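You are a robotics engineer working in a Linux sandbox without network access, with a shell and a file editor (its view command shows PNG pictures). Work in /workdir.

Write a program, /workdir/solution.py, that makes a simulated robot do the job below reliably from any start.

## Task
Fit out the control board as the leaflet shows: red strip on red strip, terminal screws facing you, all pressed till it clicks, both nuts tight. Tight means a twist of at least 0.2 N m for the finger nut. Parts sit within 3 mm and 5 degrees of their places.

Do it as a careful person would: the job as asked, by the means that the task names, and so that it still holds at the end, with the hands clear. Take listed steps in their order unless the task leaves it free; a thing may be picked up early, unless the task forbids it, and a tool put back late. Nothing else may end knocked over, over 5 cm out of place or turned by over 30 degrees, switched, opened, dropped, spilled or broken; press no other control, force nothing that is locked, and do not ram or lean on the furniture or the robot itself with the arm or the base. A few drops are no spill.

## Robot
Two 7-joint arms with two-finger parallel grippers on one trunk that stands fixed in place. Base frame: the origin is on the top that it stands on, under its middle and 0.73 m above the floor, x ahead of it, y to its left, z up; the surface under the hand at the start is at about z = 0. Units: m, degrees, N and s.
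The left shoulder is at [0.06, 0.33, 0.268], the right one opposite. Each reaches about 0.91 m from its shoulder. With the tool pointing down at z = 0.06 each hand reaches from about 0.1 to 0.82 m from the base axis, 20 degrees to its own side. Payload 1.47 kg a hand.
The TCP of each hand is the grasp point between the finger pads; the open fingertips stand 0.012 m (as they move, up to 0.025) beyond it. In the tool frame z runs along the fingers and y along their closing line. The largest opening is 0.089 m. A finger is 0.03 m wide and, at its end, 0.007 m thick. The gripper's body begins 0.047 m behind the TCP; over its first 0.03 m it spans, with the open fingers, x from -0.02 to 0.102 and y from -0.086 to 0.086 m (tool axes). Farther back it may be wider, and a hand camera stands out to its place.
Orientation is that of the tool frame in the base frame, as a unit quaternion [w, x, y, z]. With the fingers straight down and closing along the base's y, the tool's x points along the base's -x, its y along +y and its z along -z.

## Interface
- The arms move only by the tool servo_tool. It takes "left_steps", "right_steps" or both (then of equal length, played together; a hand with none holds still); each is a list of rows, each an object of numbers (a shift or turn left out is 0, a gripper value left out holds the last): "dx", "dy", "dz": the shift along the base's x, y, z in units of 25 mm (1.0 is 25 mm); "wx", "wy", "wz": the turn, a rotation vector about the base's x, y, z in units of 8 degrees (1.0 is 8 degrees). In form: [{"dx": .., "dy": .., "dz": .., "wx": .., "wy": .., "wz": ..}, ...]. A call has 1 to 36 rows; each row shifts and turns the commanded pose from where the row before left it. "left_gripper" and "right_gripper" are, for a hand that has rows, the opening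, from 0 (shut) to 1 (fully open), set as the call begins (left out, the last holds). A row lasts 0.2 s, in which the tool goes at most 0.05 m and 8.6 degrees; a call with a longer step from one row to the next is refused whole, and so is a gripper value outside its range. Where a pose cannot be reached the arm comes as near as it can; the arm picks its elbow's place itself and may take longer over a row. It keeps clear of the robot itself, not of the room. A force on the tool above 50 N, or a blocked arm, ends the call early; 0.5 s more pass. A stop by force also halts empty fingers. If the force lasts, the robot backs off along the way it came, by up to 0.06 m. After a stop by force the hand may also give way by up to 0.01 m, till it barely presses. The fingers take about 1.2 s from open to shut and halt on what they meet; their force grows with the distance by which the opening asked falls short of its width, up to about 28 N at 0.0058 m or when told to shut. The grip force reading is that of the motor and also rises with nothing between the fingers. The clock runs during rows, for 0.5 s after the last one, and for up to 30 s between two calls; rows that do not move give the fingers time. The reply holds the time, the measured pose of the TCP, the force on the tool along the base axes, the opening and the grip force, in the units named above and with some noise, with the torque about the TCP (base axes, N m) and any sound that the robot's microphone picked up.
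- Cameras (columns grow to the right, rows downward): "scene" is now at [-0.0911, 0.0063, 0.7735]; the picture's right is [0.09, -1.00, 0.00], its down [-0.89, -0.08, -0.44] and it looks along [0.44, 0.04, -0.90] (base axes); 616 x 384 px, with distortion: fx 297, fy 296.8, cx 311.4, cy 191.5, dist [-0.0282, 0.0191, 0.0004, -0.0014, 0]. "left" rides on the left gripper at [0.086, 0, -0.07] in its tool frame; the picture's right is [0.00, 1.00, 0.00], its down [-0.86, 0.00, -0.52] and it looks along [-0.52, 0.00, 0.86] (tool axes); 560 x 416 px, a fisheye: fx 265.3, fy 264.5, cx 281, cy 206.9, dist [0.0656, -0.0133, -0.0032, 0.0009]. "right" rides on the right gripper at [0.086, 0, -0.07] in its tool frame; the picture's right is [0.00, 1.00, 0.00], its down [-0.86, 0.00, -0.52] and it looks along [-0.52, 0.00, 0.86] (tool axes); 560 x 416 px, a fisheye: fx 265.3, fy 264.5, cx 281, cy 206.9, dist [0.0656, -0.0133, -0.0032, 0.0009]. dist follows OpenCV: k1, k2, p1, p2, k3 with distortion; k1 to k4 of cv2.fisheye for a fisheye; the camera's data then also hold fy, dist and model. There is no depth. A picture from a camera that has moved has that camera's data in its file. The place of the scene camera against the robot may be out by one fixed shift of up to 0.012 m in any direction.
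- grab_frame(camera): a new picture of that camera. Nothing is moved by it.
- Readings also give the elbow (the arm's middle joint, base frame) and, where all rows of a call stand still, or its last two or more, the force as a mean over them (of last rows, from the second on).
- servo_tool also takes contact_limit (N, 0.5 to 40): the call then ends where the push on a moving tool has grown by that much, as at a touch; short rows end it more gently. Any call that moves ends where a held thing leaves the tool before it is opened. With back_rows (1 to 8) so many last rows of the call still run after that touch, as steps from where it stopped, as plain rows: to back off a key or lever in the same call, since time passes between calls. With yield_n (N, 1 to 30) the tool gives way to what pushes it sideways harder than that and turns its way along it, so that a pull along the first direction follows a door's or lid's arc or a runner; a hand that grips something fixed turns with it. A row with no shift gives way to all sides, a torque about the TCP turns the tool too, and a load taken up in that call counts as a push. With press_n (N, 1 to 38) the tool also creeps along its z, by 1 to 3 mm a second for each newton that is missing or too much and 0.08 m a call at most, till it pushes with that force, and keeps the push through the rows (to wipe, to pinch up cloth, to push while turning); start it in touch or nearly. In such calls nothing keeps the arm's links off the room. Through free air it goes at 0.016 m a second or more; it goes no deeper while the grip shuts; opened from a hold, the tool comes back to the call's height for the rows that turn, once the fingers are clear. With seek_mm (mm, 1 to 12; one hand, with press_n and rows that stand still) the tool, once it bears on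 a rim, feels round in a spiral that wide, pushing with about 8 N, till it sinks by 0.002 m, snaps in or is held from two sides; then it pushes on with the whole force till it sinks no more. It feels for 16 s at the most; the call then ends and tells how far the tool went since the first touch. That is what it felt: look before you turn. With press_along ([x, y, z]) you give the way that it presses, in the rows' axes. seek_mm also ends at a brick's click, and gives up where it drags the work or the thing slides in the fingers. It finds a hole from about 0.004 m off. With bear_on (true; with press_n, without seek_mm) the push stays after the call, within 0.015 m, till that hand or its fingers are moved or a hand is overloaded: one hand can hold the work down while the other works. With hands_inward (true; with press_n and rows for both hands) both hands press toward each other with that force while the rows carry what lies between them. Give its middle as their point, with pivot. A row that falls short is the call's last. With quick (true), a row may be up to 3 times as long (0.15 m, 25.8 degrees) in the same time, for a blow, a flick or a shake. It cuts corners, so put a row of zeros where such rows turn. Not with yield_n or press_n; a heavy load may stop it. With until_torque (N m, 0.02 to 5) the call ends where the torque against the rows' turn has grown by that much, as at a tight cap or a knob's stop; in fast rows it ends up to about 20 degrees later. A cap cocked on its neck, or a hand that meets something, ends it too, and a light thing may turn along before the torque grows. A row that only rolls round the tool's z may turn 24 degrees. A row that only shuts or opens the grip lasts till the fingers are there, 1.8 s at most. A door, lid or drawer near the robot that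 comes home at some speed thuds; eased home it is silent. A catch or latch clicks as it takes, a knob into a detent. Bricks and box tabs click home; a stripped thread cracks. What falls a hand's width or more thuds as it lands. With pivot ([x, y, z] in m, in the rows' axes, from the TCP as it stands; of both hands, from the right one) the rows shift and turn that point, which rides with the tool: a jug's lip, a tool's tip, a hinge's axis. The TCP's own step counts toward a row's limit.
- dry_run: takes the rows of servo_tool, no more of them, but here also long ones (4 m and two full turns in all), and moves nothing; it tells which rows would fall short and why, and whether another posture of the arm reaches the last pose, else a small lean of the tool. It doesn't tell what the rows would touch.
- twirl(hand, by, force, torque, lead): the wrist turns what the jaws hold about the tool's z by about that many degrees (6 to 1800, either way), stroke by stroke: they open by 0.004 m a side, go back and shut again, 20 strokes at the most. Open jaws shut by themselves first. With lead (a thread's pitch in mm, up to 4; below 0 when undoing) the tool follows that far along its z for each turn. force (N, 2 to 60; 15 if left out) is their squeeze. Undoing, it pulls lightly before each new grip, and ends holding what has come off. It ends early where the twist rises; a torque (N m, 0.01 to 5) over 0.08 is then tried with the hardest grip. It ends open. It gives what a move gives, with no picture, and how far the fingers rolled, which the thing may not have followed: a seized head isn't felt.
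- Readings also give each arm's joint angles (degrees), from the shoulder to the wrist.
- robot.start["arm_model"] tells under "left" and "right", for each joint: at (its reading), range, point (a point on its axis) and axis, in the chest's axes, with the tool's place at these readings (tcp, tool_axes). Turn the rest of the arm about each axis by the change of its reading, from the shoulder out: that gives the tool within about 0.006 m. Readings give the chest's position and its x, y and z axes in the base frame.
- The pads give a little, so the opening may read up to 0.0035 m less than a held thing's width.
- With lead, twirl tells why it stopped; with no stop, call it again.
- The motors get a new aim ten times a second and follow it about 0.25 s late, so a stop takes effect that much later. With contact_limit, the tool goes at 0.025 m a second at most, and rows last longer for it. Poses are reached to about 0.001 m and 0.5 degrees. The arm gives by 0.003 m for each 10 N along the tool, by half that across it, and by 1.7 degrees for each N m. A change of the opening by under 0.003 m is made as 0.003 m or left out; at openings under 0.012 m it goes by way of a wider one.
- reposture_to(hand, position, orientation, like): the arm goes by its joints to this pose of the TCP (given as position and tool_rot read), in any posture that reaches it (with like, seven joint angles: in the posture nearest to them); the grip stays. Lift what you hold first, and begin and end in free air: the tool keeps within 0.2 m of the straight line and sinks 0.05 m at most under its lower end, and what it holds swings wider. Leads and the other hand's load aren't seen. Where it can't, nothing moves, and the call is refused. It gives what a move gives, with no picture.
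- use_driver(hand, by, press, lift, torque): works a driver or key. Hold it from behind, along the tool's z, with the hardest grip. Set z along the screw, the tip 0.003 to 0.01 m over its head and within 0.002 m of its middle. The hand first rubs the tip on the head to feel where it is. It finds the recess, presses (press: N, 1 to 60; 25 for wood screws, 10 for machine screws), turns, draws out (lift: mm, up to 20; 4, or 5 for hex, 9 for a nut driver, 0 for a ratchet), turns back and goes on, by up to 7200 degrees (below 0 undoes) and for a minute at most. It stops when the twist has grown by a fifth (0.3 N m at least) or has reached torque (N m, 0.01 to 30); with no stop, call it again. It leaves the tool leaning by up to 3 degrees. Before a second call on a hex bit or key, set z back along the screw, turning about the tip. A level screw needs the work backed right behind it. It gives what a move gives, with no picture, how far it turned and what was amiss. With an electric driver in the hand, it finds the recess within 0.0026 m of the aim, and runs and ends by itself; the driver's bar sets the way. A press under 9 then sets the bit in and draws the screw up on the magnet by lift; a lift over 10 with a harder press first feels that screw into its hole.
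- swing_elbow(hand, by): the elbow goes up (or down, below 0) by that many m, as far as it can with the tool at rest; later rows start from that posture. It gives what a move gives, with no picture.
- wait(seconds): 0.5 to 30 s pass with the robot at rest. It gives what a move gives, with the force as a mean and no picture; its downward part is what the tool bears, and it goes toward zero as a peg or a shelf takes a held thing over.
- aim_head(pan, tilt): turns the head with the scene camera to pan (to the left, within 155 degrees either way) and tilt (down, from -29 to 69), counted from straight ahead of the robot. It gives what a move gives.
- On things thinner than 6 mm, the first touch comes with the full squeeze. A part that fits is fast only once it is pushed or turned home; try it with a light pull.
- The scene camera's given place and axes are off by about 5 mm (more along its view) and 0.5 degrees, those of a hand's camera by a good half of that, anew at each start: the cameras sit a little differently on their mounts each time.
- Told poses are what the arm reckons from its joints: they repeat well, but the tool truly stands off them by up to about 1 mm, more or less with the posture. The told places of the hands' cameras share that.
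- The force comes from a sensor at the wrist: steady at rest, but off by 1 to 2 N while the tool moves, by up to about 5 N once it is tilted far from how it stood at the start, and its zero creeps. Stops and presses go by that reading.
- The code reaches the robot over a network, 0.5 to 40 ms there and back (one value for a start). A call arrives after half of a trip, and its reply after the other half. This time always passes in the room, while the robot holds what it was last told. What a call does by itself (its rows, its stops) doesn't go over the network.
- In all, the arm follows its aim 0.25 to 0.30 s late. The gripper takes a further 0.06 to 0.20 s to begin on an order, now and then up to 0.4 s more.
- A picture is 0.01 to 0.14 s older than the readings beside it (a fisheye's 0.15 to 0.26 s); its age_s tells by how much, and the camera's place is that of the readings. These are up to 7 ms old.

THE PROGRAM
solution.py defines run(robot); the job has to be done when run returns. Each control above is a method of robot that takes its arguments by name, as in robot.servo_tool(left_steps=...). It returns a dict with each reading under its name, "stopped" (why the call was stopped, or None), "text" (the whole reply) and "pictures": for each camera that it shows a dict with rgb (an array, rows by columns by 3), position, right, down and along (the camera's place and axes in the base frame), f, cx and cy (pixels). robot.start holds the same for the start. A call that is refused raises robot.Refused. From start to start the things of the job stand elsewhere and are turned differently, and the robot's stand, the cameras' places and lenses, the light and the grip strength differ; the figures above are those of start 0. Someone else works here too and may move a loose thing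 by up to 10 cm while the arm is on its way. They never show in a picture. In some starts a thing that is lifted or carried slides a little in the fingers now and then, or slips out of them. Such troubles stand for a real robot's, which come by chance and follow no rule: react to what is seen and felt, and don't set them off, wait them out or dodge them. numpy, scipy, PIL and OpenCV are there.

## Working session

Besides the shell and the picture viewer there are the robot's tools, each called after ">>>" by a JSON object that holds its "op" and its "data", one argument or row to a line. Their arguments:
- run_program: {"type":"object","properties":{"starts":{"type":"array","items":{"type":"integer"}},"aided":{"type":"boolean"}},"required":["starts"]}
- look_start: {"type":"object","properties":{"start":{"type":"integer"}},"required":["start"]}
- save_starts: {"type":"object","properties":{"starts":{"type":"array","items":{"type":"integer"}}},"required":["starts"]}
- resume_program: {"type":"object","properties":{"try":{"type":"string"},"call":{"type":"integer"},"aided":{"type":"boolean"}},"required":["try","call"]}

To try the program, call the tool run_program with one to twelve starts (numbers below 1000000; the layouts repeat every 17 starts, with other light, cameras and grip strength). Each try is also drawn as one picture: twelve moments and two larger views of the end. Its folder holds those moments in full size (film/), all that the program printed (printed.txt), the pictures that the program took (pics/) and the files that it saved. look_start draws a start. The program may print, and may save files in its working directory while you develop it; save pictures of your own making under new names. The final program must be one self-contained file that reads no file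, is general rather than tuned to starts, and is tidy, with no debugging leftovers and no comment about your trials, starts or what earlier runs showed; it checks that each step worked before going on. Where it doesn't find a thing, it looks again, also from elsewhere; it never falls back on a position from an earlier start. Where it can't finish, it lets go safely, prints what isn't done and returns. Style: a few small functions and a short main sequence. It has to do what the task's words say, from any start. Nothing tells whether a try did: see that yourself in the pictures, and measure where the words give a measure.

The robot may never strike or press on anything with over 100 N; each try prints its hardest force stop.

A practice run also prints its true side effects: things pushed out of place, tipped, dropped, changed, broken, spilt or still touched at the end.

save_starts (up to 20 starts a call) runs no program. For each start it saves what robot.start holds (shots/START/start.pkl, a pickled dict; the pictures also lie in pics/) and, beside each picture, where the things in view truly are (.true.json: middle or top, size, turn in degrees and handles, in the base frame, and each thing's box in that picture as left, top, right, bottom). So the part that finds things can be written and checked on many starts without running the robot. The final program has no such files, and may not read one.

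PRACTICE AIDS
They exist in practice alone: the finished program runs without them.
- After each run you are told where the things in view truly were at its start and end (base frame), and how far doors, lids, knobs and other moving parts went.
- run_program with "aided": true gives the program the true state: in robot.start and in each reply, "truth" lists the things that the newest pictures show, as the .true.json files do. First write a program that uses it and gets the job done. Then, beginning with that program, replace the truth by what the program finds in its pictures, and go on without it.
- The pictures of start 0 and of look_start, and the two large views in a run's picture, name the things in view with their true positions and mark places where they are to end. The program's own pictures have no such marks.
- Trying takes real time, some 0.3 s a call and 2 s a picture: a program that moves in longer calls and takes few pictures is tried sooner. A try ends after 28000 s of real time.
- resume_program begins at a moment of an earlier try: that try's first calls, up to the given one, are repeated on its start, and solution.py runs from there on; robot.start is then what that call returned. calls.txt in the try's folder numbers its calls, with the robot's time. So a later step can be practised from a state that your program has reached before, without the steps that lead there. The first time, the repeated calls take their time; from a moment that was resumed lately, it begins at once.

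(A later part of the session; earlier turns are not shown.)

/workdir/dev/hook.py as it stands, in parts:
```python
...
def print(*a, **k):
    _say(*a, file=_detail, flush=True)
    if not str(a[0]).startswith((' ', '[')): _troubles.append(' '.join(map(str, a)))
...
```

```bash
cd /workdir/dev; cat src/i_fit.py src/j_main.py hook.py lib.py mk.sh ed.py tr.sh calls.py
```

```text
# ---------------------------------------------------------------- fitting the parts

PECKS = sorted(itertools.product(np.arange(-2, 3) * 0.7 * MM, np.arange(-2, 3) * MM), key=norm)[:13]
NUT_TORQUE, LEAST_TORQUE = 0.3, 0.225  # N m: the twist that is asked for, and the least that will do
THREAD_PITCH, NUT_TRAVEL = 1.0, 2070    # mm; degrees from the start of the thread down to the bridge


def track_board(bench, arm, point):
    """Corrects the board's pose from a picture of the place round a point. Tells how far the point was out."""
    view, before = arm.look(), bench.board
    wide, close = Patch(view, point, 0.1, Z, 0.0012), Patch(view, point, 0.07)
    for patch in (wide, close):
        patch.usable &= ~grow(patch.render([arm.held.item] if arm.load else [])[0] > 0, 3)
    whole = Shape([solid.moved(placed) for shape, placed in bench.fitted for solid in shape.solids])
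    _, match, placed = search(wide, whole, [before], slide=0.02)[0]
    if match > 0.4:
        pivot = pose(before[:3, :3], point)
        bench.board = refine([close], [(whole, placed)], pivot, (3, 3, 0, 0, 0, 2))[0] @ placed
    else:
        for hand in (arm, arm.other):
            hand.park()
        bench.board = spot_board(bench)
    bench.redraw()
    return norm(carry(bench.board @ inv(before), point) - point) if match > 0.4 else math.inf


def line_up(bench, arm, socket):
    """Brings the held part over its socket. Gives the socket, turned as the part will sit in it."""
    kind, grip = arm.load
    for _ in range(4):
        options = seatings(arm, kind, grip, arm.opening, bench.board @ socket)
        if not options:
            raise Trouble(f'the {arm.side} hand cannot bring the {kind.name} to its place')
        turned = socket @ options[0][1]
        arm.travel(shift(z=HOVER) @ bench.board @ turned @ inv(grip), settle=3)
        arm.check_load()
        if track_board(bench, arm, carry(bench.board, socket[:3, 3])) < 5 * MM:
            return turned
    raise Trouble('the board is not where it was seen')


def level(arm, seat):
    """How many millimetres the held part stands over its seat."""
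    return (arm.held.pose - seat)[2, 3] / MM


def enter(arm, seat, rim, lead):
    """Dabs the part onto the rim of its socket at one point after another, till it sinks in by more than its lead."""
    goal = seat @ inv(arm.load[1])
    if arm.feel_to(shift(z=(rim + 4) * MM) @ goal, step=0.005) > 2 * MM:
        raise Trouble(f'something is in the way of the {arm.load[0].name}')
    arm.link.clicked = False
    for peck in PECKS[:7] + PECKS:
        arm.glide(shift(*peck, (rim + 2) * MM) @ goal, settle=1, step=0.012)
        under = shift(*peck, (rim - 4) * MM) @ goal
        if arm.move(under, 0.0015, 3):
            break
        arm.aim = under
        if arm.link.clicked or level(arm, seat) < rim - lead:
            return
        rim = max(rim, level(arm, seat))
        arm.glide(shift(*peck, (rim + 2) * MM) @ goal, settle=0, step=0.003)
    raise Trouble(f'the {arm.load[0].name} does not go into its place')


def press_home(arm, seat):
    """Presses ever harder, till the part clicks."""
    for force in (10, 20, 28, 34):
        arm.press(force)
        if arm.link.clicked:
            break
    arm.press(1)
    if not arm.link.clicked or level(arm, seat) > 3.5:
        raise Trouble(f'the {arm.load[0].name} does not click home')


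def slide_home(arm, seat):
    """Lowers the part along the studs till it rests."""
    arm.feel_to(shift(z=(2 - level(arm, seat)) * MM) @ arm.aim)
    arm.press(5)
    arm.press(1, 3)
    if abs(level(arm, seat)) > 3:
        raise Trouble(f'the {arm.load[0].name} does not come to rest at its place')


def is_tight(stopped):
    """Whether the reason for which the twirling has ended tells of enough twist."""
    slipped = re.search(r'about (\d*\.\d+) N m', stopped)
    return 'torque asked' in stopped or bool(slipped) and float(slipped[1]) > LEAST_TORQUE


def screw_home(arm, seat):
    """Starts the nut on its thread and turns it till it is down and tight; takes it off again if it jams."""
    arm.press(4)
    arm.servo([{'wz': -2}] * 6 + [{}], press_n=4)
    arm.press(1, 4)
    start, rolled, stops = arm.tool[:3, 3], 0, []
    while rolled < 2 * NUT_TRAVEL and len(stops) < 3:
        reply = arm.twirl(by=720, force=15 + 10 * len(stops), torque=NUT_TORQUE, lead=THREAD_PITCH)
        rolled += abs(reply['fingers rolled'])
        if reply['stopped']:
            if rolled > 0.75 * NUT_TRAVEL and is_tight(reply['stopped']):
                return
            stops.append(reply['stopped'])
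        arm.move(pose(arm.aim[:3, :3], start - min(rolled, NUT_TRAVEL) / 360 * THREAD_PITCH * MM * Z), 0.004, 2)
    for _ in range(3):
        arm.twirl(by=-1080, force=25, lead=-THREAD_PITCH)
        if arm.reading('grip_force') > 8:
            break
    else:
        arm.load = None
    raise Trouble(f'the nut does not go down and come tight: {stops}')


@dataclass
class Step:
    kind: Kind
    place: tuple  # of the part's foot in the board's frame (mm)
    rim: float    # how far over that place the part meets the rim of its socket (mm)
    lead: float   # how much lower it must get, under a light push, to be in (mm)
    finish: object

    @property
    def socket(self):
        return shift(*np.array(self.place) * MM)


LEAFLET = (
    [Step(kind, (*place, 12.3), 6.5, 2.6, press_home)
     for kind, place in zip([BLUE_DRIVER] * 4 + [GOLD_DRIVER] * 2, DRIVER_SOCKETS)]
    + [Step(RADIO, (*RADIO_SOCKET, 12.3), 6.3, 0.6, press_home)]
    + [Step(kind, (*place, 12.4), 5.9, 0.6, press_home) for kind, place in zip(FUSES, FUSE_SOCKETS)]
    + [Step(TERMINAL, (*place, 10.5), 7.2, 1.6, press_home) for place in TERMINAL_SOCKETS]
    + [Step(PILLAR, (*place, RAIL_TOP), STUD_TOP - RAIL_TOP, 2, slide_home) for place in STUDS]
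    + [Step(BRIDGE, (STUDS[0][0], 0, 40.4), STUD_TOP - 40.4, 1.6, slide_home)]
    + [Step(NUT, (*place, 44.2), STUD_TOP - 44.2, 0.8, screw_home) for place in STUDS])


def fit_part(bench, step):
    arm = fetch(bench, step.kind, bench.board @ step.socket)
    socket = line_up(bench, arm, step.socket)
    seat = bench.board @ socket
    with arm.retreating(arm.aim, arm.opening + RELEASE):
        enter(arm, seat, step.rim, step.lead)
        step.finish(arm, seat)
    bench.fitted.append((step.kind.shape, socket))
    bench.redraw()
    with contextlib.suppress(Trouble):
        let_go(arm, RELEASE)


# ---------------------------------------------------------------- the job

ATTEMPTS = 14


def empty_hands(bench, seat):
    """Puts down what the hands hold after a step has gone wrong; a lost part calls for new pictures of the table."""
    bench.link.call('wait', seconds=1)
    for arm in bench.arms:
        arm.aim = arm.tool
        if arm.load and arm.opening < 2 * MM:
            arm.load, bench.views = None, []
        if arm.load:
            set_down(bench, arm, seat)


def persist(bench, step):
    """Fits a part, from the beginning again whenever something goes wrong."""
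    for attempt in range(ATTEMPTS):
        try:
            if attempt:
                empty_hands(bench, bench.board @ step.socket)
            if attempt % 4 == 3:
                bench.views = []
                withdraw(bench)
            return fit_part(bench, step)
        except Trouble as trouble:
            print(f'{step.kind.name}: {trouble}')
    raise Trouble(f'{ATTEMPTS} attempts at the {step.kind.name} have failed')


def withdraw(bench):
    """Parks both hands clear of the work."""
    for arm in bench.arms * 2:
        try:
            arm.park()
        except Trouble:
            arm.break_free()


def run(robot):
    bench, steps = Bench(robot), list(LEAFLET)
    try:
        prepare(bench)
        while steps:
            persist(bench, steps[0])
            steps.pop(0)
    except Trouble as trouble:
        print(f'Stopped: {trouble}. Not fitted: {", ".join(step.kind.name for step in steps)}.')
        with contextlib.suppress(Trouble):
            empty_hands(bench, None)
    withdraw(bench)


# ======== development hook (not part of the final program)
import pickle as _pk, time as _tm, sys as _sys, io as _io, zlib as _zl
np.set_printoptions(precision=3, suppress=True, linewidth=200)
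cv2.setNumThreads(1)
_say, _detail, _troubles = print, open('detail.txt', 'w'), []
def print(*a, **k):
    _say(*a, file=_detail, flush=True)
    if not str(a[0]).startswith((' ', '[')): _troubles.append(' '.join(map(str, a)))
class Recorder:
    def __init__(self, robot):
        self.r, self.Refused, self.start = robot, robot.Refused, robot.start
        self.f = open('log.pkl', 'wb'); self.t0 = _tm.time(); self.truth = robot.start.get('truth'); self.tag = ''; self.things = {}; self.n = 0
        self.put('start', {}, robot.start)
    def put(self, name, args, reply):
        fr = _sys._getframe(2); stack = []
        while fr and len(stack) < 12:
            stack.append(fr.f_code.co_name); fr = fr.f_back
        reply = dict(reply)
        reply['pictures'] = {k: {**p, 'rgb': cv2.imencode('.png', np.asarray(p['rgb']))[1]} for k, p in (reply.get('pictures') or {}).items()}
        _pk.dump(dict(name=name, args=args, reply=reply, real=_tm.time() - self.t0, cpu=_tm.process_time(), stack=stack, tag=self.tag, n=self.n), self.f); self.f.flush()
    def note(self, what, **data):
        _pk.dump(dict(name='note', what=what, data=data, tag=self.tag, n=self.n), self.f); self.f.flush()
    def __getattr__(self, name):
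        def call(**args):
            self.n += 1
            try: reply = getattr(self.r, name)(**args)
            except self.Refused as e:
                self.put(name, args, dict(refused=str(e))); raise
            if reply.get('truth') is not None: self.truth = reply['truth']
            self.put(name, args, reply); return reply
        return call
_NAMED = {**{k.name: k for k in KINDS}, **{k.name + '.s': k.shape for k in KINDS}, 'BOARD': BOARD, 'TRAY': TRAY}
def _name(o): return next(k for k, v in _NAMED.items() if v is o)
def checkpoint(bench, label):
    t = bench.terrain; rec = bench.link.robot
    d = dict(board=bench.board, fitted=[(_name(s), p) for s, p in bench.fitted], scenery=[(_name(s), p) for s, p in bench.scenery], visited=bench.visited,
             parts=[(p.kind.name, p.pose) for p in bench.parts], misses=bench.misses, strange=t.strange > 0, loose=t.loose, n=rec.n,
             rng=bench.chance.bit_generator.state, aims=[a.aim for a in bench.arms], lying=[a.lying for a in bench.arms], arms=[(a.eye, a.load and (a.load[0].name, a.load[1])) for a in bench.arms], readings={k: v for k, v in bench.link.readings.items() if k not in ('pictures',)})
    if getattr(bench, '_saved', None) is not bench.views:
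        bench._saved, bench._vf = bench.views, f'views_{rec.n}.pkl'
        open(bench._vf, 'wb').write(_zl.compress(_pk.dumps([{**v.__dict__, 'rgb': v.rgb.astype(np.float16)} for v in bench.views]), 1))
    d['views'] = bench._vf
    open(f'cp_{label}.pkl', 'wb').write(_zl.compress(_pk.dumps(d), 1))
    print(f'[{label}] call {rec.n} t={bench.link.readings["time_s"]:.0f} real={_tm.time() - rec.t0:.0f} cpu={_tm.process_time():.0f}', flush=True)
def restore(bench, folder, label, readings=False):
    d = _pk.loads(_zl.decompress(open(f'{folder}/cp_{label}.pkl', 'rb').read()))
    bench.board, bench.visited, bench.misses = d['board'], d['visited'], d['misses']
    bench.fitted, bench.scenery = ([(_NAMED[s], p) for s, p in d[k]] for k in ('fitted', 'scenery'))
    bench.parts = [Part(_NAMED[k], p) for k, p in d['parts']]
    bench.redraw(); bench.terrain.set_strange(d['strange']); bench.terrain.loose = d['loose']
    for a, (eye, load) in zip(bench.arms, d['arms']): a.eye, a.load = eye, load and (_NAMED[load[0]], load[1])
    bench.views = []
    for v in _pk.loads(_zl.decompress(open(f'{folder}/{d["views"]}', 'rb').read())):
        w = View.__new__(View); w.__dict__.update(v); w.rgb = w.rgb.astype(np.float32); bench.views.append(w)
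    if readings: bench.link.readings = d['readings']
    return d
def _sheet(name, patches, *scenes):
    rows = []
    for scene in ((), *scenes):
        row = []
        for P in patches:
            k = max(1, 300 // P.size); im = np.clip(cv2.resize(P.rgb * (.5 + .5 * P.usable[..., None]).astype(np.float32), None, fx=k, fy=k, interpolation=cv2.INTER_CUBIC), 0, 255)
            im = (255 * (im / 255) ** .7).astype(np.uint8)[:, :, ::-1].copy()
            if scene:
                t = P.render(scene, k)[0]; e = (t != np.roll(t, 1, 0)) | (t != np.roll(t, 1, 1)); im[e] = im[e] * .4 + np.array([255, 255, 0]) * .6
            row.append(cv2.resize(im, (300, 300), interpolation=cv2.INTER_AREA))
        rows.append(np.hstack(row))
    cv2.imwrite(name, np.hstack(rows), [cv2.IMWRITE_JPEG_QUALITY, 90])
_gauge = gauge
def gauge(holder, views, *a, **k):
    before = holder.load[1]; rec = holder.link.robot
    rec.note('gauge', side=holder.side, kind=holder.load[0].name, grip=before, hands=[(x.tool, x.opening) for x in (holder, holder.other)], eyes={x.side: x.eye for x in (holder, holder.other)})
    try: return _gauge(holder, views, *a, **k)
    finally:
        if holder.load:
            kind, grip = holder.load; c = pose(place=carry(before, kind.shape.middle))
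            print('   gauge', rec.n, holder.side, offset(c, grip @ inv(before) @ c).round(1))
            _sheet(f'g_{rec.n:04d}.jpg', [Patch(v, holder.held.middle, kind.shape.radius * 1.8, past_fingers=False) for v in views], [holder.held.item, holder.fingers, holder.other.fingers])
_take = take
def take(bench, arm, hold, part):
    print('   take', bench.link.robot.n, part.kind.name, (part.middle / MM).round(), arm.side, hold.purpose, 'pitch', round(math.degrees(math.asin(hold.tool[2, 0]))), flush=True)
    return _take(bench, arm, hold, part)
_drag = drag
def drag(bench, arm, hold, part):
    print('   drag', bench.link.robot.n, part.kind.name, (part.middle / MM).round(), arm.side)
    return _drag(bench, arm, hold, part)
def _wrap(name, before=None, after=None):
    f = globals()[name]
    def g(*a, **k):
        ctx = before(*a, **k) if before else None; out = ok = None
        try: out = f(*a, **k); ok = True; return out
        finally:
            if after: after(ctx, ok, out, *a, **k)
    globals()[name] = g
def _st(arm, seat):
    d = (arm.held.pose - seat)[:3, 3] / MM
    return f'{d.round(1)} tool{(arm.tool[:3, :2].T @ d).round(1)} F{arm.reading("ft_force").round(0)} o{arm.opening / MM:.1f}'
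_wrap('enter', lambda arm, *a: arm.link.robot.n, lambda n, ok, out, arm, seat, *a: print('   enter', n, arm.side, 'ok' if ok else 'FAIL', 'pecks', (arm.link.robot.n - n + 1) // 3, _st(arm, seat), flush=True))
def _fin(n, ok, out, arm, seat): print('   finish', n, 'ok' if ok else 'FAIL', 'calls', arm.link.robot.n - n, arm.load and _st(arm, seat), flush=True)
for _n in ('press_home', 'slide_home', 'screw_home'):
    _old = globals()[_n]; _wrap(_n, lambda arm, *a: arm.link.robot.n, _fin)
    for _s in LEAFLET:
        if _s.finish is _old: _s.finish = globals()[_n]
_last = {}
def _keep(ctx, ok, out, *a, **k): _last['search'] = out and out[0][:2]; _last['patch'] = a[0]
_wrap('search', None, _keep)
def _tb(b, ok, out, bench, arm, point):
    rec = bench.link.robot; rec.note('board', pose=bench.board, side=arm.side, load=arm.load and (arm.load[0].name, arm.load[1]), eye=arm.eye)
    at = pose(b[:3, :3], point); print('   track', rec.n, offset(at, bench.board @ inv(b) @ at)[[0, 1, 5]].round(1), 'match', round(_last['search'][1], 2), flush=True)
_wrap('track_board', lambda bench, *a: bench.board, _tb)
def _cp(bench, step, *a, **k): checkpoint(bench, f's{next(i for i, s in enumerate(LEAFLET) if s is step)}')
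_wrap('persist', _cp)
def _prep(ctx, ok, out, bench): bench.link.robot.note('prepared', board=bench.board, eyes={a.side: a.eye for a in bench.arms})
_wrap('prepare', None, _prep)
_run = run
def run(robot):
    robot = Recorder(robot)
    try: _run(robot)
    finally:
        _say(len(_troubles), 'troubles;', _troubles and _troubles[-1][:150], 'calls', robot.n, 'real', round(_tm.time() - robot.t0), 'cpu', round(_tm.process_time()), 'MB', __import__('resource').getrusage(0).ru_maxrss // 1024)
        print('[END] calls', robot.n, 'real', round(_tm.time() - robot.t0), 'cpu', round(_tm.process_time()))
import pickle,time,glob,os,sys,json
for _f in sorted(glob.glob('/workdir/dev/src/*.py')): exec(compile(open(_f).read(),_f,'exec'))
np.set_printoptions(precision=3,suppress=True,linewidth=200); cv2.setNumThreads(1)
class FakeRobot:
    Refused=Exception
    def __init__(s,start): s.start=start
def fake(s=0):
    link=Link(FakeRobot(pickle.load(open(f'/workdir/shots/{s}/start.pkl','rb')))); t=Terrain(); L,R=Arm(link,'left',t),Arm(link,'right',t); L.other,R.other=R,L; return L,R
def overlay(P,items,scale=4,edges=True):
    im=np.clip(cv2.resize(P.rgb*(.5+.5*P.usable[...,None]).astype(np.float32),None,fx=scale,fy=scale,interpolation=cv2.INTER_CUBIC),0,255); im=(255*(im/255)**.8).astype(np.uint8)[:,:,::-1].copy()
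    if edges and items:
        t=P.render(items,scale)[0]; e=(t!=np.roll(t,1,0))|(t!=np.roll(t,1,1)); im[e]=(im[e]*.35+np.array([255,255,0])*.65)
    return im
def label(im,t,size=None):
    if size: im=cv2.resize(im,(size,size),interpolation=cv2.INTER_AREA if im.shape[0]>size else cv2.INTER_LINEAR)
    for i,l in enumerate(t.split('\n')):
        cv2.putText(im,l,(3,14+15*i),0,.45,(0,0,0),3); cv2.putText(im,l,(3,14+15*i),0,.45,(255,255,255),1)
    return im
def tile(ims,out,cols,size=None):
    size=size or max(i.shape[0] for i in ims); ims=[cv2.resize(i,(size,size),interpolation=cv2.INTER_AREA if i.shape[0]>size else cv2.INTER_LINEAR) for i in ims]
    while len(ims)%cols: ims.append(ims[0]*0)
    cv2.imwrite('/workdir/v/'+out,np.vstack([np.hstack(ims[i:i+cols]) for i in range(0,len(ims),cols)]))
def readlog(run,start="*"):
    f=open(glob.glob(f'/workdir/runs/{run:03d}_start{start}/log.pkl')[0],'rb'); out=[]
    while True:
        try: out.append(pickle.load(f))
        except Exception: return out
        e=out[-1]
        if e['name']=='grab_frame' and 'refused' not in e['reply']: e['reply']={**last,**e['reply']}
        elif e['name']!='note' and 'time_s' in e['reply']: last=e['reply']
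def toview(e,eye=None):
    cam=e['args']['camera']; p=dict(e['reply']['pictures'][cam]); p['rgb']=cv2.imdecode(p['rgb'],1); r=e['reply']
    camera=pose(Rotation.from_matrix(np.c_[p['right'],p['down'],p['along']]).as_matrix(),p['position'])
    if cam=='scene': v=View(p,camera)
    else:
        tool=pose((camera@inv(CAMERA_MOUNT))[:3,:3],r[cam+'_position']); v=View(p,tool@(CAMERA_MOUNT if eye is None else eye[cam]),tool,r[cam+'_opening'])
    v.side=cam; v.truth=r.get('truth'); v.raw=p['rgb']; v.read=r; v.tag=e['tag']; return v
def frames(log,tag=None): return [e for e in log if e['name']=='grab_frame' and (tag is None or e['tag']==tag)]
def calib(run,st):
    f=f'/workdir/v/cal_{run}_{st}.pkl'
    if os.path.exists(f): return pickle.load(open(f,'rb'))
    log=readlog(run,st); board=[e for e in log if e['name']=='note' and e['what']=='board'][0]['data']['pose']; eye={}
    for sd in ('right','left'):
        V=[toview(e) for e in frames(log,'cal') if e['args']['camera']==sd]; t=time.time()
        eye[sd],board=calibrate(V,board); print(st,sd,offset(pose(),eye[sd]@inv(CAMERA_MOUNT)),board[:2,3]*1000,round(bearing(board[:,0]),2),round(time.time()-t))
    pickle.dump((eye,board),open(f,'wb')); return eye,board
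NAMES={'blue motor driver':BLUE_DRIVER,'gold motor driver':GOLD_DRIVER,'radio module':RADIO,'ten amp fuse':FUSES[0],'fifteen amp fuse':FUSES[1],'twenty amp fuse':FUSES[2],'terminal block':TERMINAL,'bridge pillar':PILLAR,'fan bridge':BRIDGE,'finger nut':NUT}
RUNS=[(8,3),(8,5),(8,12)]+[(9,s) for s in (1,2,4,7,9,10,13,14,15)]
def offline(run,st,mapit=True):
    eye,board=calib(run,st); log=readlog(run,st); b=Bench(FakeRobot(log[0]['reply'])); b.board=board; b.fitted=[(BOARD,pose())]; b.redraw(); b.log=log; b.eye=eye
    for a in b.arms:
        a.eye=eye[a.side]; j=a.posture(a.home); r=b.link.readings; r[a.side+'_joint angles']=j; r[a.side+'_position']=a.home[:3,3]; r[a.side+'_tool_rot']=np.roll(Rotation.from_matrix(a.home[:3,:3]).as_quat(),1)
    b.views=[toview(e,eye) for e in frames(log,'survey')]
    b.truth={}
    for v in b.views:
        for t in v.truth or []: b.truth[t['name'],tuple(t['centre'])]=t
    b.truth=list(b.truth.values())
    if mapit: find_tray(b); map_strange(b); map_loose(b,b.views)
    return b
def truepose(t):
    kind=NAMES[t['name']]; y=t['yaw']
    r,a={BLUE_DRIVER:(0,90),GOLD_DRIVER:(0,90),RADIO:(0,90),BRIDGE:(0,90),TERMINAL:(0,90)}.get(kind,(0,-90))
    pl=kind.resting(kind.rests[r],y+a); return shift(*(np.array(t['centre'])-carry(pl,kind.shape.middle))[:2],.004*(t['centre'][2]-carry(pl,kind.shape.middle)[2]>.003))@pl
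def seat_of(b,kind):
    x,y,z={BLUE_DRIVER:(34,42,12.3),GOLD_DRIVER:(34,-70,12.3),RADIO:(-6,-42,12.3),TERMINAL:(-40,-42,10.5),PILLAR:(34,96,14.4),BRIDGE:(34,0,40.4),NUT:(34,-96,44.2)}.get(kind,(-36,46,12.4))
    return b.board@shift(x*MM,y*MM,z*MM)
KN={k.name:k for k in KINDS}
def gauge_cases(run,st):
    log=readlog(run,st); out=[]
    for i,e in enumerate(log):
        if e['name']=='note' and e['what']=='gauge':
            d=e['data']; fr=[x for x in log[i-2:i] if x['name']=='grab_frame']
            if len(fr)<2: continue
            tool=d['hands'][0][0]; c=carry(tool@d['grip'],KN[d['kind']].shape.middle)
            T=[t for x in fr for t in x['reply'].get('truth') or [] if norm(np.array(t['centre'])-c)<.015]
            out.append(dict(id=f'{run}:{st}:{e["n"]}',frames=fr,truth=T[0] if T else None,second='gauge' in [x.get('what') for x in log[i-10:i]],**d))
    return out
import zlib
class Halt(BaseException): pass
class Replayer:
    class Refused(Exception): pass
    def __init__(s,log,n,until):
        s.E={e['n']:e for e in log if e['name']!='note'}; s.n=n; s.until=until; s.start=s.reply(max(k for k in s.E if k<=n and 'time_s' in s.E[k]['reply']))
    def reply(s,n):
        r=dict(s.E[n]['reply']); r['pictures']={k:{**p,'rgb':cv2.imdecode(p['rgb'],1)} for k,p in r.get('pictures',{}).items()}; return r
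    def __getattr__(s,name):
        def call(**a):
            s.n+=1
            if s.n>s.until or s.n not in s.E or s.E[s.n]['name']!=name: raise Halt(f'{s.n} {name} {s.E.get(s.n,{}).get("name")}')
            if 'refused' in s.E[s.n]['reply']: raise s.Refused(s.E[s.n]['reply']['refused'])
            return s.reply(s.n)
        return call
_NAMED = {**{k.name: k for k in KINDS}, **{k.name + '.s': k.shape for k in KINDS}, 'BOARD': BOARD, 'TRAY': TRAY}
def at_step(run,st,k,until=10**9,log=None):
    """bench at the checkpoint before step k, with a robot that replays the log"""
    folder=f'/workdir/runs/{run:03d}_start{st}'; d=pickle.loads(zlib.decompress(open(f'{folder}/cp_s{k}.pkl','rb').read())); log=log or readlog(run,st)
    b=Bench(Replayer(log,d['n'],until)); b.log=log
    b.board,b.visited,b.misses=d['board'],d['visited'],d['misses']
    b.fitted,b.scenery=([(_NAMED[s],p) for s,p in d[x]] for x in('fitted','scenery')); b.parts=[Part(_NAMED[x],p) for x,p in d['parts']]
    b.redraw(); b.terrain.set_strange(d['strange']); b.terrain.loose=d['loose']
    for a,(eye,load) in zip(b.arms,d['arms']): a.eye=eye
    if 'rng' in d: b.chance.bit_generator.state=d['rng']
    for a,aim in zip(b.arms,d.get('aims',())): a.aim=aim
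    for v in pickle.loads(zlib.decompress(open(f'{folder}/{d["views"]}','rb').read())):
        w=View.__new__(View); w.__dict__.update(v); w.rgb=w.rgb.astype(np.float32); b.views.append(w)
    return b
def goto(b,n):
    r=b.link.robot; r.n=n; b.link.readings=r.reply(max(k for k in r.E if k<=n and 'time_s' in r.E[k]['reply']))
    for a in b.arms: a.aim=a.tool
def locals_of(name):
    tb=sys.exc_info()[2]; out=None
    while tb:
        if tb.tb_frame.f_code.co_name==name: out=tb.tb_frame.f_locals
        tb=tb.tb_next
    return out
def terrain_pic(b,out,marks=()):
    t=b.terrain; im=np.uint8(np.dstack([np.clip(t.known*4000,0,255),t.loose*255,np.clip(t.strange*1500,0,255)]))
    for p in marks: c=t.cells(np.asarray(p)); cv2.circle(im,(int(c[1]),int(c[0])),6,(255,255,255),2)
    cv2.imwrite('/workdir/v/'+out,cv2.resize(im[::-1,::-1][150:,100:-100],None,fx=.7,fy=.7,interpolation=cv2.INTER_AREA))
#!/bin/bash
# usage: mk.sh [extra dev files]
cd /workdir/dev; cat src/*.py "$@" > ../solution.py
def sub(f,a,b):
    f='/workdir/dev/src/'+f; s=open(f).read(); assert s.count(a)==1,(f,a,s.count(a)); open(f,'w').write(s.replace(a,b))
def between(f,a,z,b):
    """replace from the start of a up to (not including) z"""
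    f='/workdir/dev/src/'+f; s=open(f).read(); assert s.count(a)==1,(f,a,s.count(a)); i=s.index(a); j=s.index(z,i+1) if z else len(s); open(f,'w').write(s[:i]+b+s[j:])
#!/bin/bash
# troubles of a run
for d in /workdir/runs/$1_start*; do echo "== ${d##*start}"; awk '/^\[/{l=$1; next} /^ /{n=$2; next} {print l" "n" "$0}' $d/detail.txt | sed 's/the //g; s/; commanded pose.*//; s/stopped[^:]*: //g' | cut -c1-120 | uniq -c -f2; done
from lib import *
log=readlog(int(sys.argv[1]),sys.argv[2]); a,b=int(sys.argv[3]),int(sys.argv[4])
for e in log:
    if e['name']!='note' and a<=e['n']<=b:
        r=e['reply']; A=e['args']; sd=A.get('hand') or A.get('camera') or ('left' if 'left_steps' in A else 'right')
        st=[s for s in e['stack'] if s not in('call','servo','<module>','run','_run_code','_run_module_code','run_path','picture','_run_module_as_main')]
        if 'refused' in r: print(e['n'],e['name'],r); continue
        if sd=='scene' or 'time_s' not in r: continue
        print(e['n'],f"{r['time_s']:.1f}",sd[0],'<'.join(st[:3]),len(A.get(sd+'_steps',[])),(np.array(r[sd+'_position'])*1000).round(1),np.round(r.get(sd+'_mean force',r[sd+'_ft_force']),1),round(r[sd+'_opening']*1000,1),(r.get('stopped') or '')[:40],r.get('sound',''))
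        if len(sys.argv)>5: print(r['text'])
```

```bash
cd /workdir/dev; ./tr.sh 020 | cut -c1-150 | head -150
```

```text
== 10
      1 [s6] 424 radio module: radio module does not click home
      1 [s8] 514 15 A fuse: reposture_to was refused: it found no way there; nothing moved
      1 [s9] 622 20 A fuse: reposture_to was refused: it found no way there; nothing moved
      1 [s9] 662 20 A fuse: right hand fell short: out of reach
     12 [s9] 662 20 A fuse: there is no room to put 20 A fuse down
      1 [s9] 662 Stopped: 14 attempts at 20 A fuse have failed. Not fitted: 20 A fuse, terminal block, terminal block, terminal 
== 11
      1 [s3] 265 blue driver: blue driver does not go into its place
      1 [s10] 652 terminal block: terminal block does not click home
      1 [s12] 788 terminal block: left hand was held thing left tool
== 12
      1 [s3] 310 blue driver: blue driver does not click home
      1 [s3] 353 blue driver: left hand fell short: force on tool passed its limit at 50 N (readings are from after stop)
      1 [s8] 583 15 A fuse: right hand was held thing left tool
      1 [s9] 665 20 A fuse: 20 A fuse has left right hand
      1 [s11] 819 terminal block: right hand finds no clear way
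      1 [s14] 979 pillar: right hand fell short: out of reach
== 13
      1 [s7] 376 10 A fuse: fingers met something on their way to 10 A fuse
      1 [s7] 389 10 A fuse: right hand fell short: held thing left tool
      1 [s7] 389 10 A fuse: right hand fell short: out of reach
      2 [s7] 389 10 A fuse: reposture_to was refused: it found no way there; nothing moved
      1 [s7] 459 10 A fuse: right hand fell short: out of reach
      1 [s7] 459 10 A fuse: right hand fell short: arm was blocked (arm near robot's body)
      1 [s12] 869 terminal block: too little of terminal block stands out of fingers
      1 [s12] 908 terminal block: terminal block does not go into its place
== 14
      1 [s1] 180 blue driver: right hand was held thing left tool
      1 [s8] 619 15 A fuse: reposture_to was refused: it found no way there; nothing moved
      1 [s12] 888 terminal block: terminal block does not go into its place
== 6
      1 [s2] 165 blue driver: right hand finds no clear way
      1 [s2] 210 blue driver: something is in way of blue driver
      1 [s2] 260 blue driver: blue driver does not click home
      1 [s7] 557 10 A fuse: left hand was held thing left tool
      1 [s8] 660 15 A fuse: reposture_to was refused: it found no way there; nothing moved
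      1 [s8] 733 15 A fuse: right fingers shut to 0.0 mm, not to 19.0 mm
      1 [s8] 756 15 A fuse: too little of 15 A fuse stands out of fingers
      1 [s10] 923 terminal block: right hand was held thing left tool
      1 [s10] 994 terminal block: too little of terminal block stands out of fingers
      9 [s17] 1245 finger nut: reposture_to was refused: it found no way there; nothing moved
      1 [s17] 1506 finger nut: right hand fell short: out of reach
      1 [s17] 1506 finger nut: reposture_to was refused: it found no way there; nothing moved
== 7
      2 [s2] 151 blue driver: reposture_to was refused: it found no way there; nothing moved
      1 [s4] 360 gold driver: right fingers shut to 0.0 mm, not to 20.2 mm
      1 [s6] 453 radio module: left hand fell short: force on tool passed its limit at 50 N (readings are from after stop)
      3 [s6] 453 radio module: reposture_to was refused: it found no way there; nothing moved
      1 [s9] 724 20 A fuse: fingers met something on their way to 20 A fuse
== 8
      1 [s7] 371 10 A fuse: right fingers shut to 0.0 mm, not to 18.9 mm
      1 [s7] 420 10 A fuse: 10 A fuse is no longer where it was seen
== 9
      1 [s3] 193 blue driver: blue driver is no longer where it was seen
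      4 [s3] 193 blue driver: no loose blue driver is to be found
      1 [s3] 947 blue driver: left fingers shut to 0.0 mm, not to 20.2 mm
      1 [s3] 947 blue driver: no loose blue driver is to be found
      1 [s3] 947 blue driver: blue driver is no longer where it was seen
      6 [s3] 947 blue driver: no loose blue driver is to be found
      1 [s3] 947 Stopped: 14 attempts at blue driver have failed. Not fitted: blue driver, gold driver, gold driver, radio modul
```

```bash
cd /workdir; grep -n -A22 '^\[s2\]' runs/020_start6/detail.txt | cut -c1-170; cat /tmp/mem.txt | tail -2; df -h /workdir | tail -1
```

```text
15:[s2] call 156 t=272 real=454 cpu=50
16-   take 165 blue driver [ 290. -127.    8.] left pass pitch 0
17-blue driver: the right hand finds no clear way
18-   take 184 blue driver [370. 179.   7.] left pass pitch 0
19-   gauge 196 left [-1.  -0.2  2.6  0.  -1.7 -0.3]
20-   gauge 203 right [-0.1 -0.   0.1  0.   0.1  0. ]
21-   track 210 [ 0.1 -0.1  0.1] match 0.78
22-   enter 210 right FAIL pecks 0 [-0.4 -0.3 31.9] tool[ 0.6 -0.2] F[-0.  0. -0.] o0.0
23-blue driver: something is in the way of the blue driver
24-   take 251 blue driver [373.  33.  22.] right fit pitch 0
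25-   track 257 [-0.   0.2 -0.1] match 0.76
26-   enter 257 right ok pecks 1 [ 0.4 -0.8  2.8] tool[0.4 0.9] F[-0.  0.  1.] o10.1
27-   finish 260 FAIL calls 5 [-2.  -0.2 -0.3] tool[-2.   0.2] F[2. 2. 1.] o10.1
28-blue driver: the blue driver does not click home
29-   take 319 blue driver [165. -25.   7.] right pass pitch -22
30-   gauge 329 right [-0.1  0.1  0.1  1.1 -0.6 -0.6]
31-   gauge 336 left [-0.   0.  -0.1  0.   0.1 -0. ]
32-   track 343 [-0.7 -0.2 -0.2] match 0.77
33-   enter 343 left ok pecks 1 [-0.4 -0.2  2.7] tool[-0.4  0.2] F[ 0. -0.  1.] o10.1
34-   finish 346 ok calls 3 [-0.4 -0.2 -0. ] tool[-0.4  0.2] F[ 2. -2.  2.] o10.1
35-[s3] call 351 t=604 real=930 cpu=99
36-   take 357 blue driver [ 281. -166.   12.] left fit pitch 0
37-   track 364 [ 0.1  0.2 -0.1] match 0.77
358
359
/dev/vda        252G  5.0G   77G   7% /
```

```bash
cd /workdir/dev; export OMP_NUM_THREADS=1 OPENBLAS_NUM_THREADS=1; python calls.py 20 6 255 270; python calls.py 20 6 261 265 x | cut -c1-250 | grep -v -i 'joint\|elbow\|chest\|^left\|head pan' | head -70; cat > t_fin.py <<'E'
from lib import *
import re
# all press_home sequences in runs 18, 20
for run in (18,20):
  for d in sorted(glob.glob(f'/workdir/runs/{run:03d}_start*')):
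    st=d.split('start')[-1]
    txt=open(d+'/detail.txt').read().splitlines()
    for i,l in enumerate(txt):
        if l.startswith('   finish') and 'FAIL' in l: print(run,st,txt[i-3][:70],'|',txt[i-1][:90],'|',l[:100])
E
python t_fin.py
```

```text
255 444.3 r move<glide<take 4 [372.2  32.9  92.9] [-0.1  0.3 -0.2] 10.1  
256 445.6 r move<glide<travel 4 [374.2  33.8 102. ] [-0.2 -0.   0. ] 10.1  
257 445.6 r look<track_board<g 0 [374.2  33.8 102. ] [-0.2 -0.   0. ] 10.1  
258 448.7 r move<feel_to<enter 10 [374.2  33.7  60.4] [-0.2  0.   0.1] 10.1  
259 449.6 r move<glide<enter 2 [374.1  33.5  58.8] [-0.2 -0.2 -0.1] 10.1  
260 451.6 r move<enter<g 7 [374.1  33.4  53.2] [-0.3 -0.1  1.2] 10.1  
261 453.3 r press<press_home<g 6 [374.2  33.7  53.1] [-1.3 -1.1  8.2] 10.1  
262 455.1 r press<press_home<g 6 [373.6  33.8  52.6] [-2.6 -1.4 17.9] 10.1  
263 456.8 r press<press_home<g 6 [373.2  33.7  52.3] [-2.9 -1.3 26.3] 10.1  
264 458.5 r press<press_home<g 6 [373.   33.7  52.5] [-2.4 -1.  32.3] 10.1  
265 460.3 r press<press_home<g 6 [371.9  33.6  50.1] [3.2 5.7 5.6] 10.1  
266 464.0 r move<retreating<__exit__ 16 [372.4  32.4 101.8] [-0.  -0.2 -0.2] 10.1  
267 465.5 r empty_hands<persist<g 0 [372.3  32.3 101.7] [-0.  -0.1 -0.3] 10.1  
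268 468.0 r swing_to<travel<set_down 0 [ 279.8 -165.5   83.4] [-0.1  0.1  0. ] 10.1  
269 470.9 r move<feel_to<set_down 12 [ 280.5 -165.2   41.8] [0.1 0.  0. ] 10.1  
270 472.7 r move<feel_to<set_down 6 [ 280.1 -165.7   38. ] [ 0.   0.  -0.2] 10.1  
261 453.3 r press<press_home<g 6 [374.2  33.7  53.1] [-1.3 -1.1  8.2] 10.1  
time_s: 453.3
right_position: [0.3742, 0.0337, 0.0531]
right_tool_rot: [0.003, 1.0, 0.001, 0.01]
right_ft_force: [0.3, 0.1, 7.9]
right_mean force: [-1.26, -1.09, 8.17]
right_wrist_torque: [0.04, -0.1, 0.0]
right_opening: 0.0101
right_grip_force: 28.0
262 455.1 r press<press_home<g 6 [373.6  33.8  52.6] [-2.6 -1.4 17.9] 10.1  
time_s: 455.1
right_position: [0.3736, 0.0338, 0.0526]
right_tool_rot: [0.001, 1.0, 0.001, 0.014]
right_ft_force: [-2.0, 0.2, 19.2]
right_mean force: [-2.62, -1.38, 17.94]
right_wrist_torque: [0.0, -0.18, -0.01]
right_opening: 0.0101
right_grip_force: 27.9
263 456.8 r press<press_home<g 6 [373.2  33.7  52.3] [-2.9 -1.3 26.3] 10.1  
time_s: 456.8
right_position: [0.3732, 0.0337, 0.0523]
right_tool_rot: [-0.002, 1.0, 0.001, 0.017]
right_ft_force: [-2.1, -0.1, 26.9]
right_mean force: [-2.92, -1.34, 26.28]
right_wrist_torque: [-0.08, -0.27, -0.02]
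right_opening: 0.0101
right_grip_force: 28.3
264 458.5 r press<press_home<g 6 [373.   33.7  52.5] [-2.4 -1.  32.3] 10.1  
time_s: 458.5
right_position: [0.373, 0.0337, 0.0525]
right_tool_rot: [-0.002, 1.0, 0.0, 0.022]
right_ft_force: [-1.2, 0.8, 32.1]
right_mean force: [-2.43, -1.0, 32.33]
right_wrist_torque: [-0.06, -0.37, -0.02]
right_opening: 0.0101
right_grip_force: 27.5
265 460.3 r press<press_home<g 6 [371.9  33.6  50.1] [3.2 5.7 5.6] 10.1  
time_s: 460.3
right_position: [0.3719, 0.0336, 0.0501]
right_tool_rot: [-0.001, 1.0, 0.001, 0.005]
right_ft_force: [2.2, 2.2, 0.6]
right_mean force: [3.17, 5.74, 5.55]
right_wrist_torque: [0.08, -0.11, 0.02]
right_opening: 0.0101
right_grip_force: 27.5
18 0    take 963 finger nut [466. 425.   7.] left fit pitch 0 |    enter 971 left ok pecks 1 [0.4 0.5 7.1] tool[ 0.3 -0.7] F[0. 3. 4.] o25.9 |    finish 974 FAIL calls 6 None
18 1    take 1079 finger nut [280. 210.   7.] right fit pitch 0 |    enter 1086 right ok pecks 1 [0.1 0.3 6. ] tool[0.3 0. ] F[-0. -0.  3.] o25.6 |    finish 1089 FAIL calls 6 None
18 4    take 449 radio module [173. 190.   7.] right fit pitch 0 |    enter 456 right ok pecks 4 [0.3 0.2 5.5] tool[0.3 0.2] F[-2. -2.  8.] o13.5 |    finish 468 FAIL calls 5 [-3.4 -1.   4.4] tool[-0.9 -3.4] F[2. 2. 2.] o13.5
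18 5    take 1072 finger nut [281. 135.   7.] right fit pitch 0 |    enter 1080 right ok pecks 1 [0.9 0.3 6.4] tool[0.5 0.9] F[ 3. -1.  4.] o26.0 |    finish 1083 FAIL calls 7 None
20 10    take 414 radio module [235. 195.   7.] right fit pitch 0 |    enter 421 right ok pecks 1 [-0.5  0.2  5.7] tool[-0.4 -0.3] F[-2. -2.  8.] o20.5 |    finish 424 FAIL calls 5 [-4.9 -6.5  5. ] tool[-4.8  6.5] F[0. 0. 0.] o20.5
20 11    gauge 643 right [-0.8  0.   0.1  0.   0.1  0. ] |    enter 649 right ok pecks 1 [ 0.1 -0.5  4.1] tool[-0.6  0.1] F[ 1. -1. -0.] o12.4 |    finish 652 FAIL calls 5 [-4.8 -6.1 -2.6] tool[-6.  -4.8] F[ 1. -0.  1.] o12.4
20 12    gauge 301 left [-0.3 -0.   0.3  0.   0.2 -0. ] |    enter 307 left ok pecks 1 [-0.6 -0.4  3.9] tool[-0.7  0.4] F[-2.  1.  5.] o10.0 |    finish 310 FAIL calls 2 [-0.6 -0.5  3.9] tool[-0.6  0.5] F[ 0. -0.  1.] o10.0
20 6    take 251 blue driver [373.  33.  22.] right fit pitch 0 |    enter 257 right ok pecks 1 [ 0.4 -0.8  2.8] tool[0.4 0.9] F[-0.  0.  1.] o10.1 |    finish 260 FAIL calls 5 [-2.  -0.2 -0.3] tool[-2.   0.2] F[2. 2. 1.] o10.1
```

```bash
cd /workdir; for s in 13 14; do sed -n '/^\[s12\]/,/^\[s13\]/p' runs/020_start$s/detail.txt | cut -c1-150; done; ls runs/020_start13/g_08* runs/020_start13/g_09* runs/020_start14/g_08* runs/020_start14/g_09*
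```

```text
[s12] call 834 t=1413 real=2166 cpu=229
   take 841 terminal block [ 499. -398.    7.] right move pitch 0
   take 856 terminal block [280.  30.   6.] right pass pitch 0
   gauge 869 right [ 3.7  0.2 -0.5  1.  -6.2 -0.3]
terminal block: too little of the terminal block stands out of the fingers
   take 884 terminal block [326. 105.   6.] right pass pitch 0
   gauge 895 right [ 1.2  0.1 -0.5 -0.1 -3.8  0.1]
   gauge 902 left [ 0.3 -0.  -0.2 -0.  -0.3 -0. ]
   track 908 [-1.  -1.   0.3] match 0.75
   enter 908 left FAIL pecks 20 [-1.2  1.4  9.1] tool[-1.4  1.2] F[0. 0. 1.] o6.7
terminal block: the terminal block does not go into its place
   take 980 terminal block [279.  31.  10.] left pass pitch 0
   gauge 991 left [ 0.8 -0.3 -0.9 -0.6  2.9  0.6]
   gauge 998 right [ 0.4  0.  -0.9  0.  -0.1  0. ]
   track 1001 [ 1.   1.  -0.1] match 0.78
   enter 1001 right ok pecks 1 [0.5 1.1 3.5] tool[ 0.5 -1.1] F[-0.  6.  1.] o15.1
   finish 1004 ok calls 2 [0.6 0.7 0.6] tool[ 0.6 -0.7] F[ 0.  1. -0.] o15.1
[s13] call 1008 t=1705 real=2631 cpu=269
[s12] call 838 t=1413 real=2189 cpu=234
   take 848 terminal block [ 463. -204.    6.] left move pitch -22
   take 865 terminal block [ 281. -149.    6.] left pass pitch -12
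   gauge 878 left [-0.4  0.1  1.2 -0.6 -2.6 -1. ]
   gauge 885 right [-0.3 -0.  -0.9 -0.   0.3 -0. ]
   track 888 [-0.1  0.2 -0.1] match 0.73
   enter 888 right FAIL pecks 20 [-1.9  0.4  9.3] tool[ 0.3 -1.9] F[-0. -0.  0.] o6.8
terminal block: the terminal block does not go into its place
   take 961 terminal block [ 281. -209.   10.] right pass pitch -22
   gauge 992 right [-0.6 -0.2 -0.3 -0.7  1.2  0.1]
   gauge 999 left [-0.1  0.  -1.3  0.   1.6 -0. ]
   track 1003 [ 0.5  0.8 -0.1] match 0.74
   enter 1003 left ok pecks 1 [ 1.  -0.1  3.3] tool[0.9 0.1] F[-0. -1. -1.] o15.1
   finish 1006 ok calls 2 [ 1.  -0.2  0.3] tool[0.9 0.2] F[ 0. -1.  3.] o15.1
[s13] call 1011 t=1664 real=2597 cpu=258
runs/020_start13/g_0817.jpg
runs/020_start13/g_0824.jpg
runs/020_start13/g_0869.jpg
runs/020_start13/g_0895.jpg
runs/020_start13/g_0902.jpg
runs/020_start13/g_0991.jpg
runs/020_start13/g_0998.jpg
runs/020_start14/g_0820.jpg
runs/020_start14/g_0827.jpg
runs/020_start14/g_0878.jpg
runs/020_start14/g_0885.jpg
runs/020_start14/g_0992.jpg
runs/020_start14/g_0999.jpg
```

```bash
cd /workdir; python -c "
import cv2,numpy as np
ims=[cv2.imread(f) for f in ['runs/020_start13/g_0869.jpg','runs/020_start13/g_0895.jpg','runs/020_start13/g_0998.jpg','runs/020_start14/g_0878.jpg']]
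cv2.imwrite('v/a.png',np.vstack(ims))"
```

```text
(no output)
```

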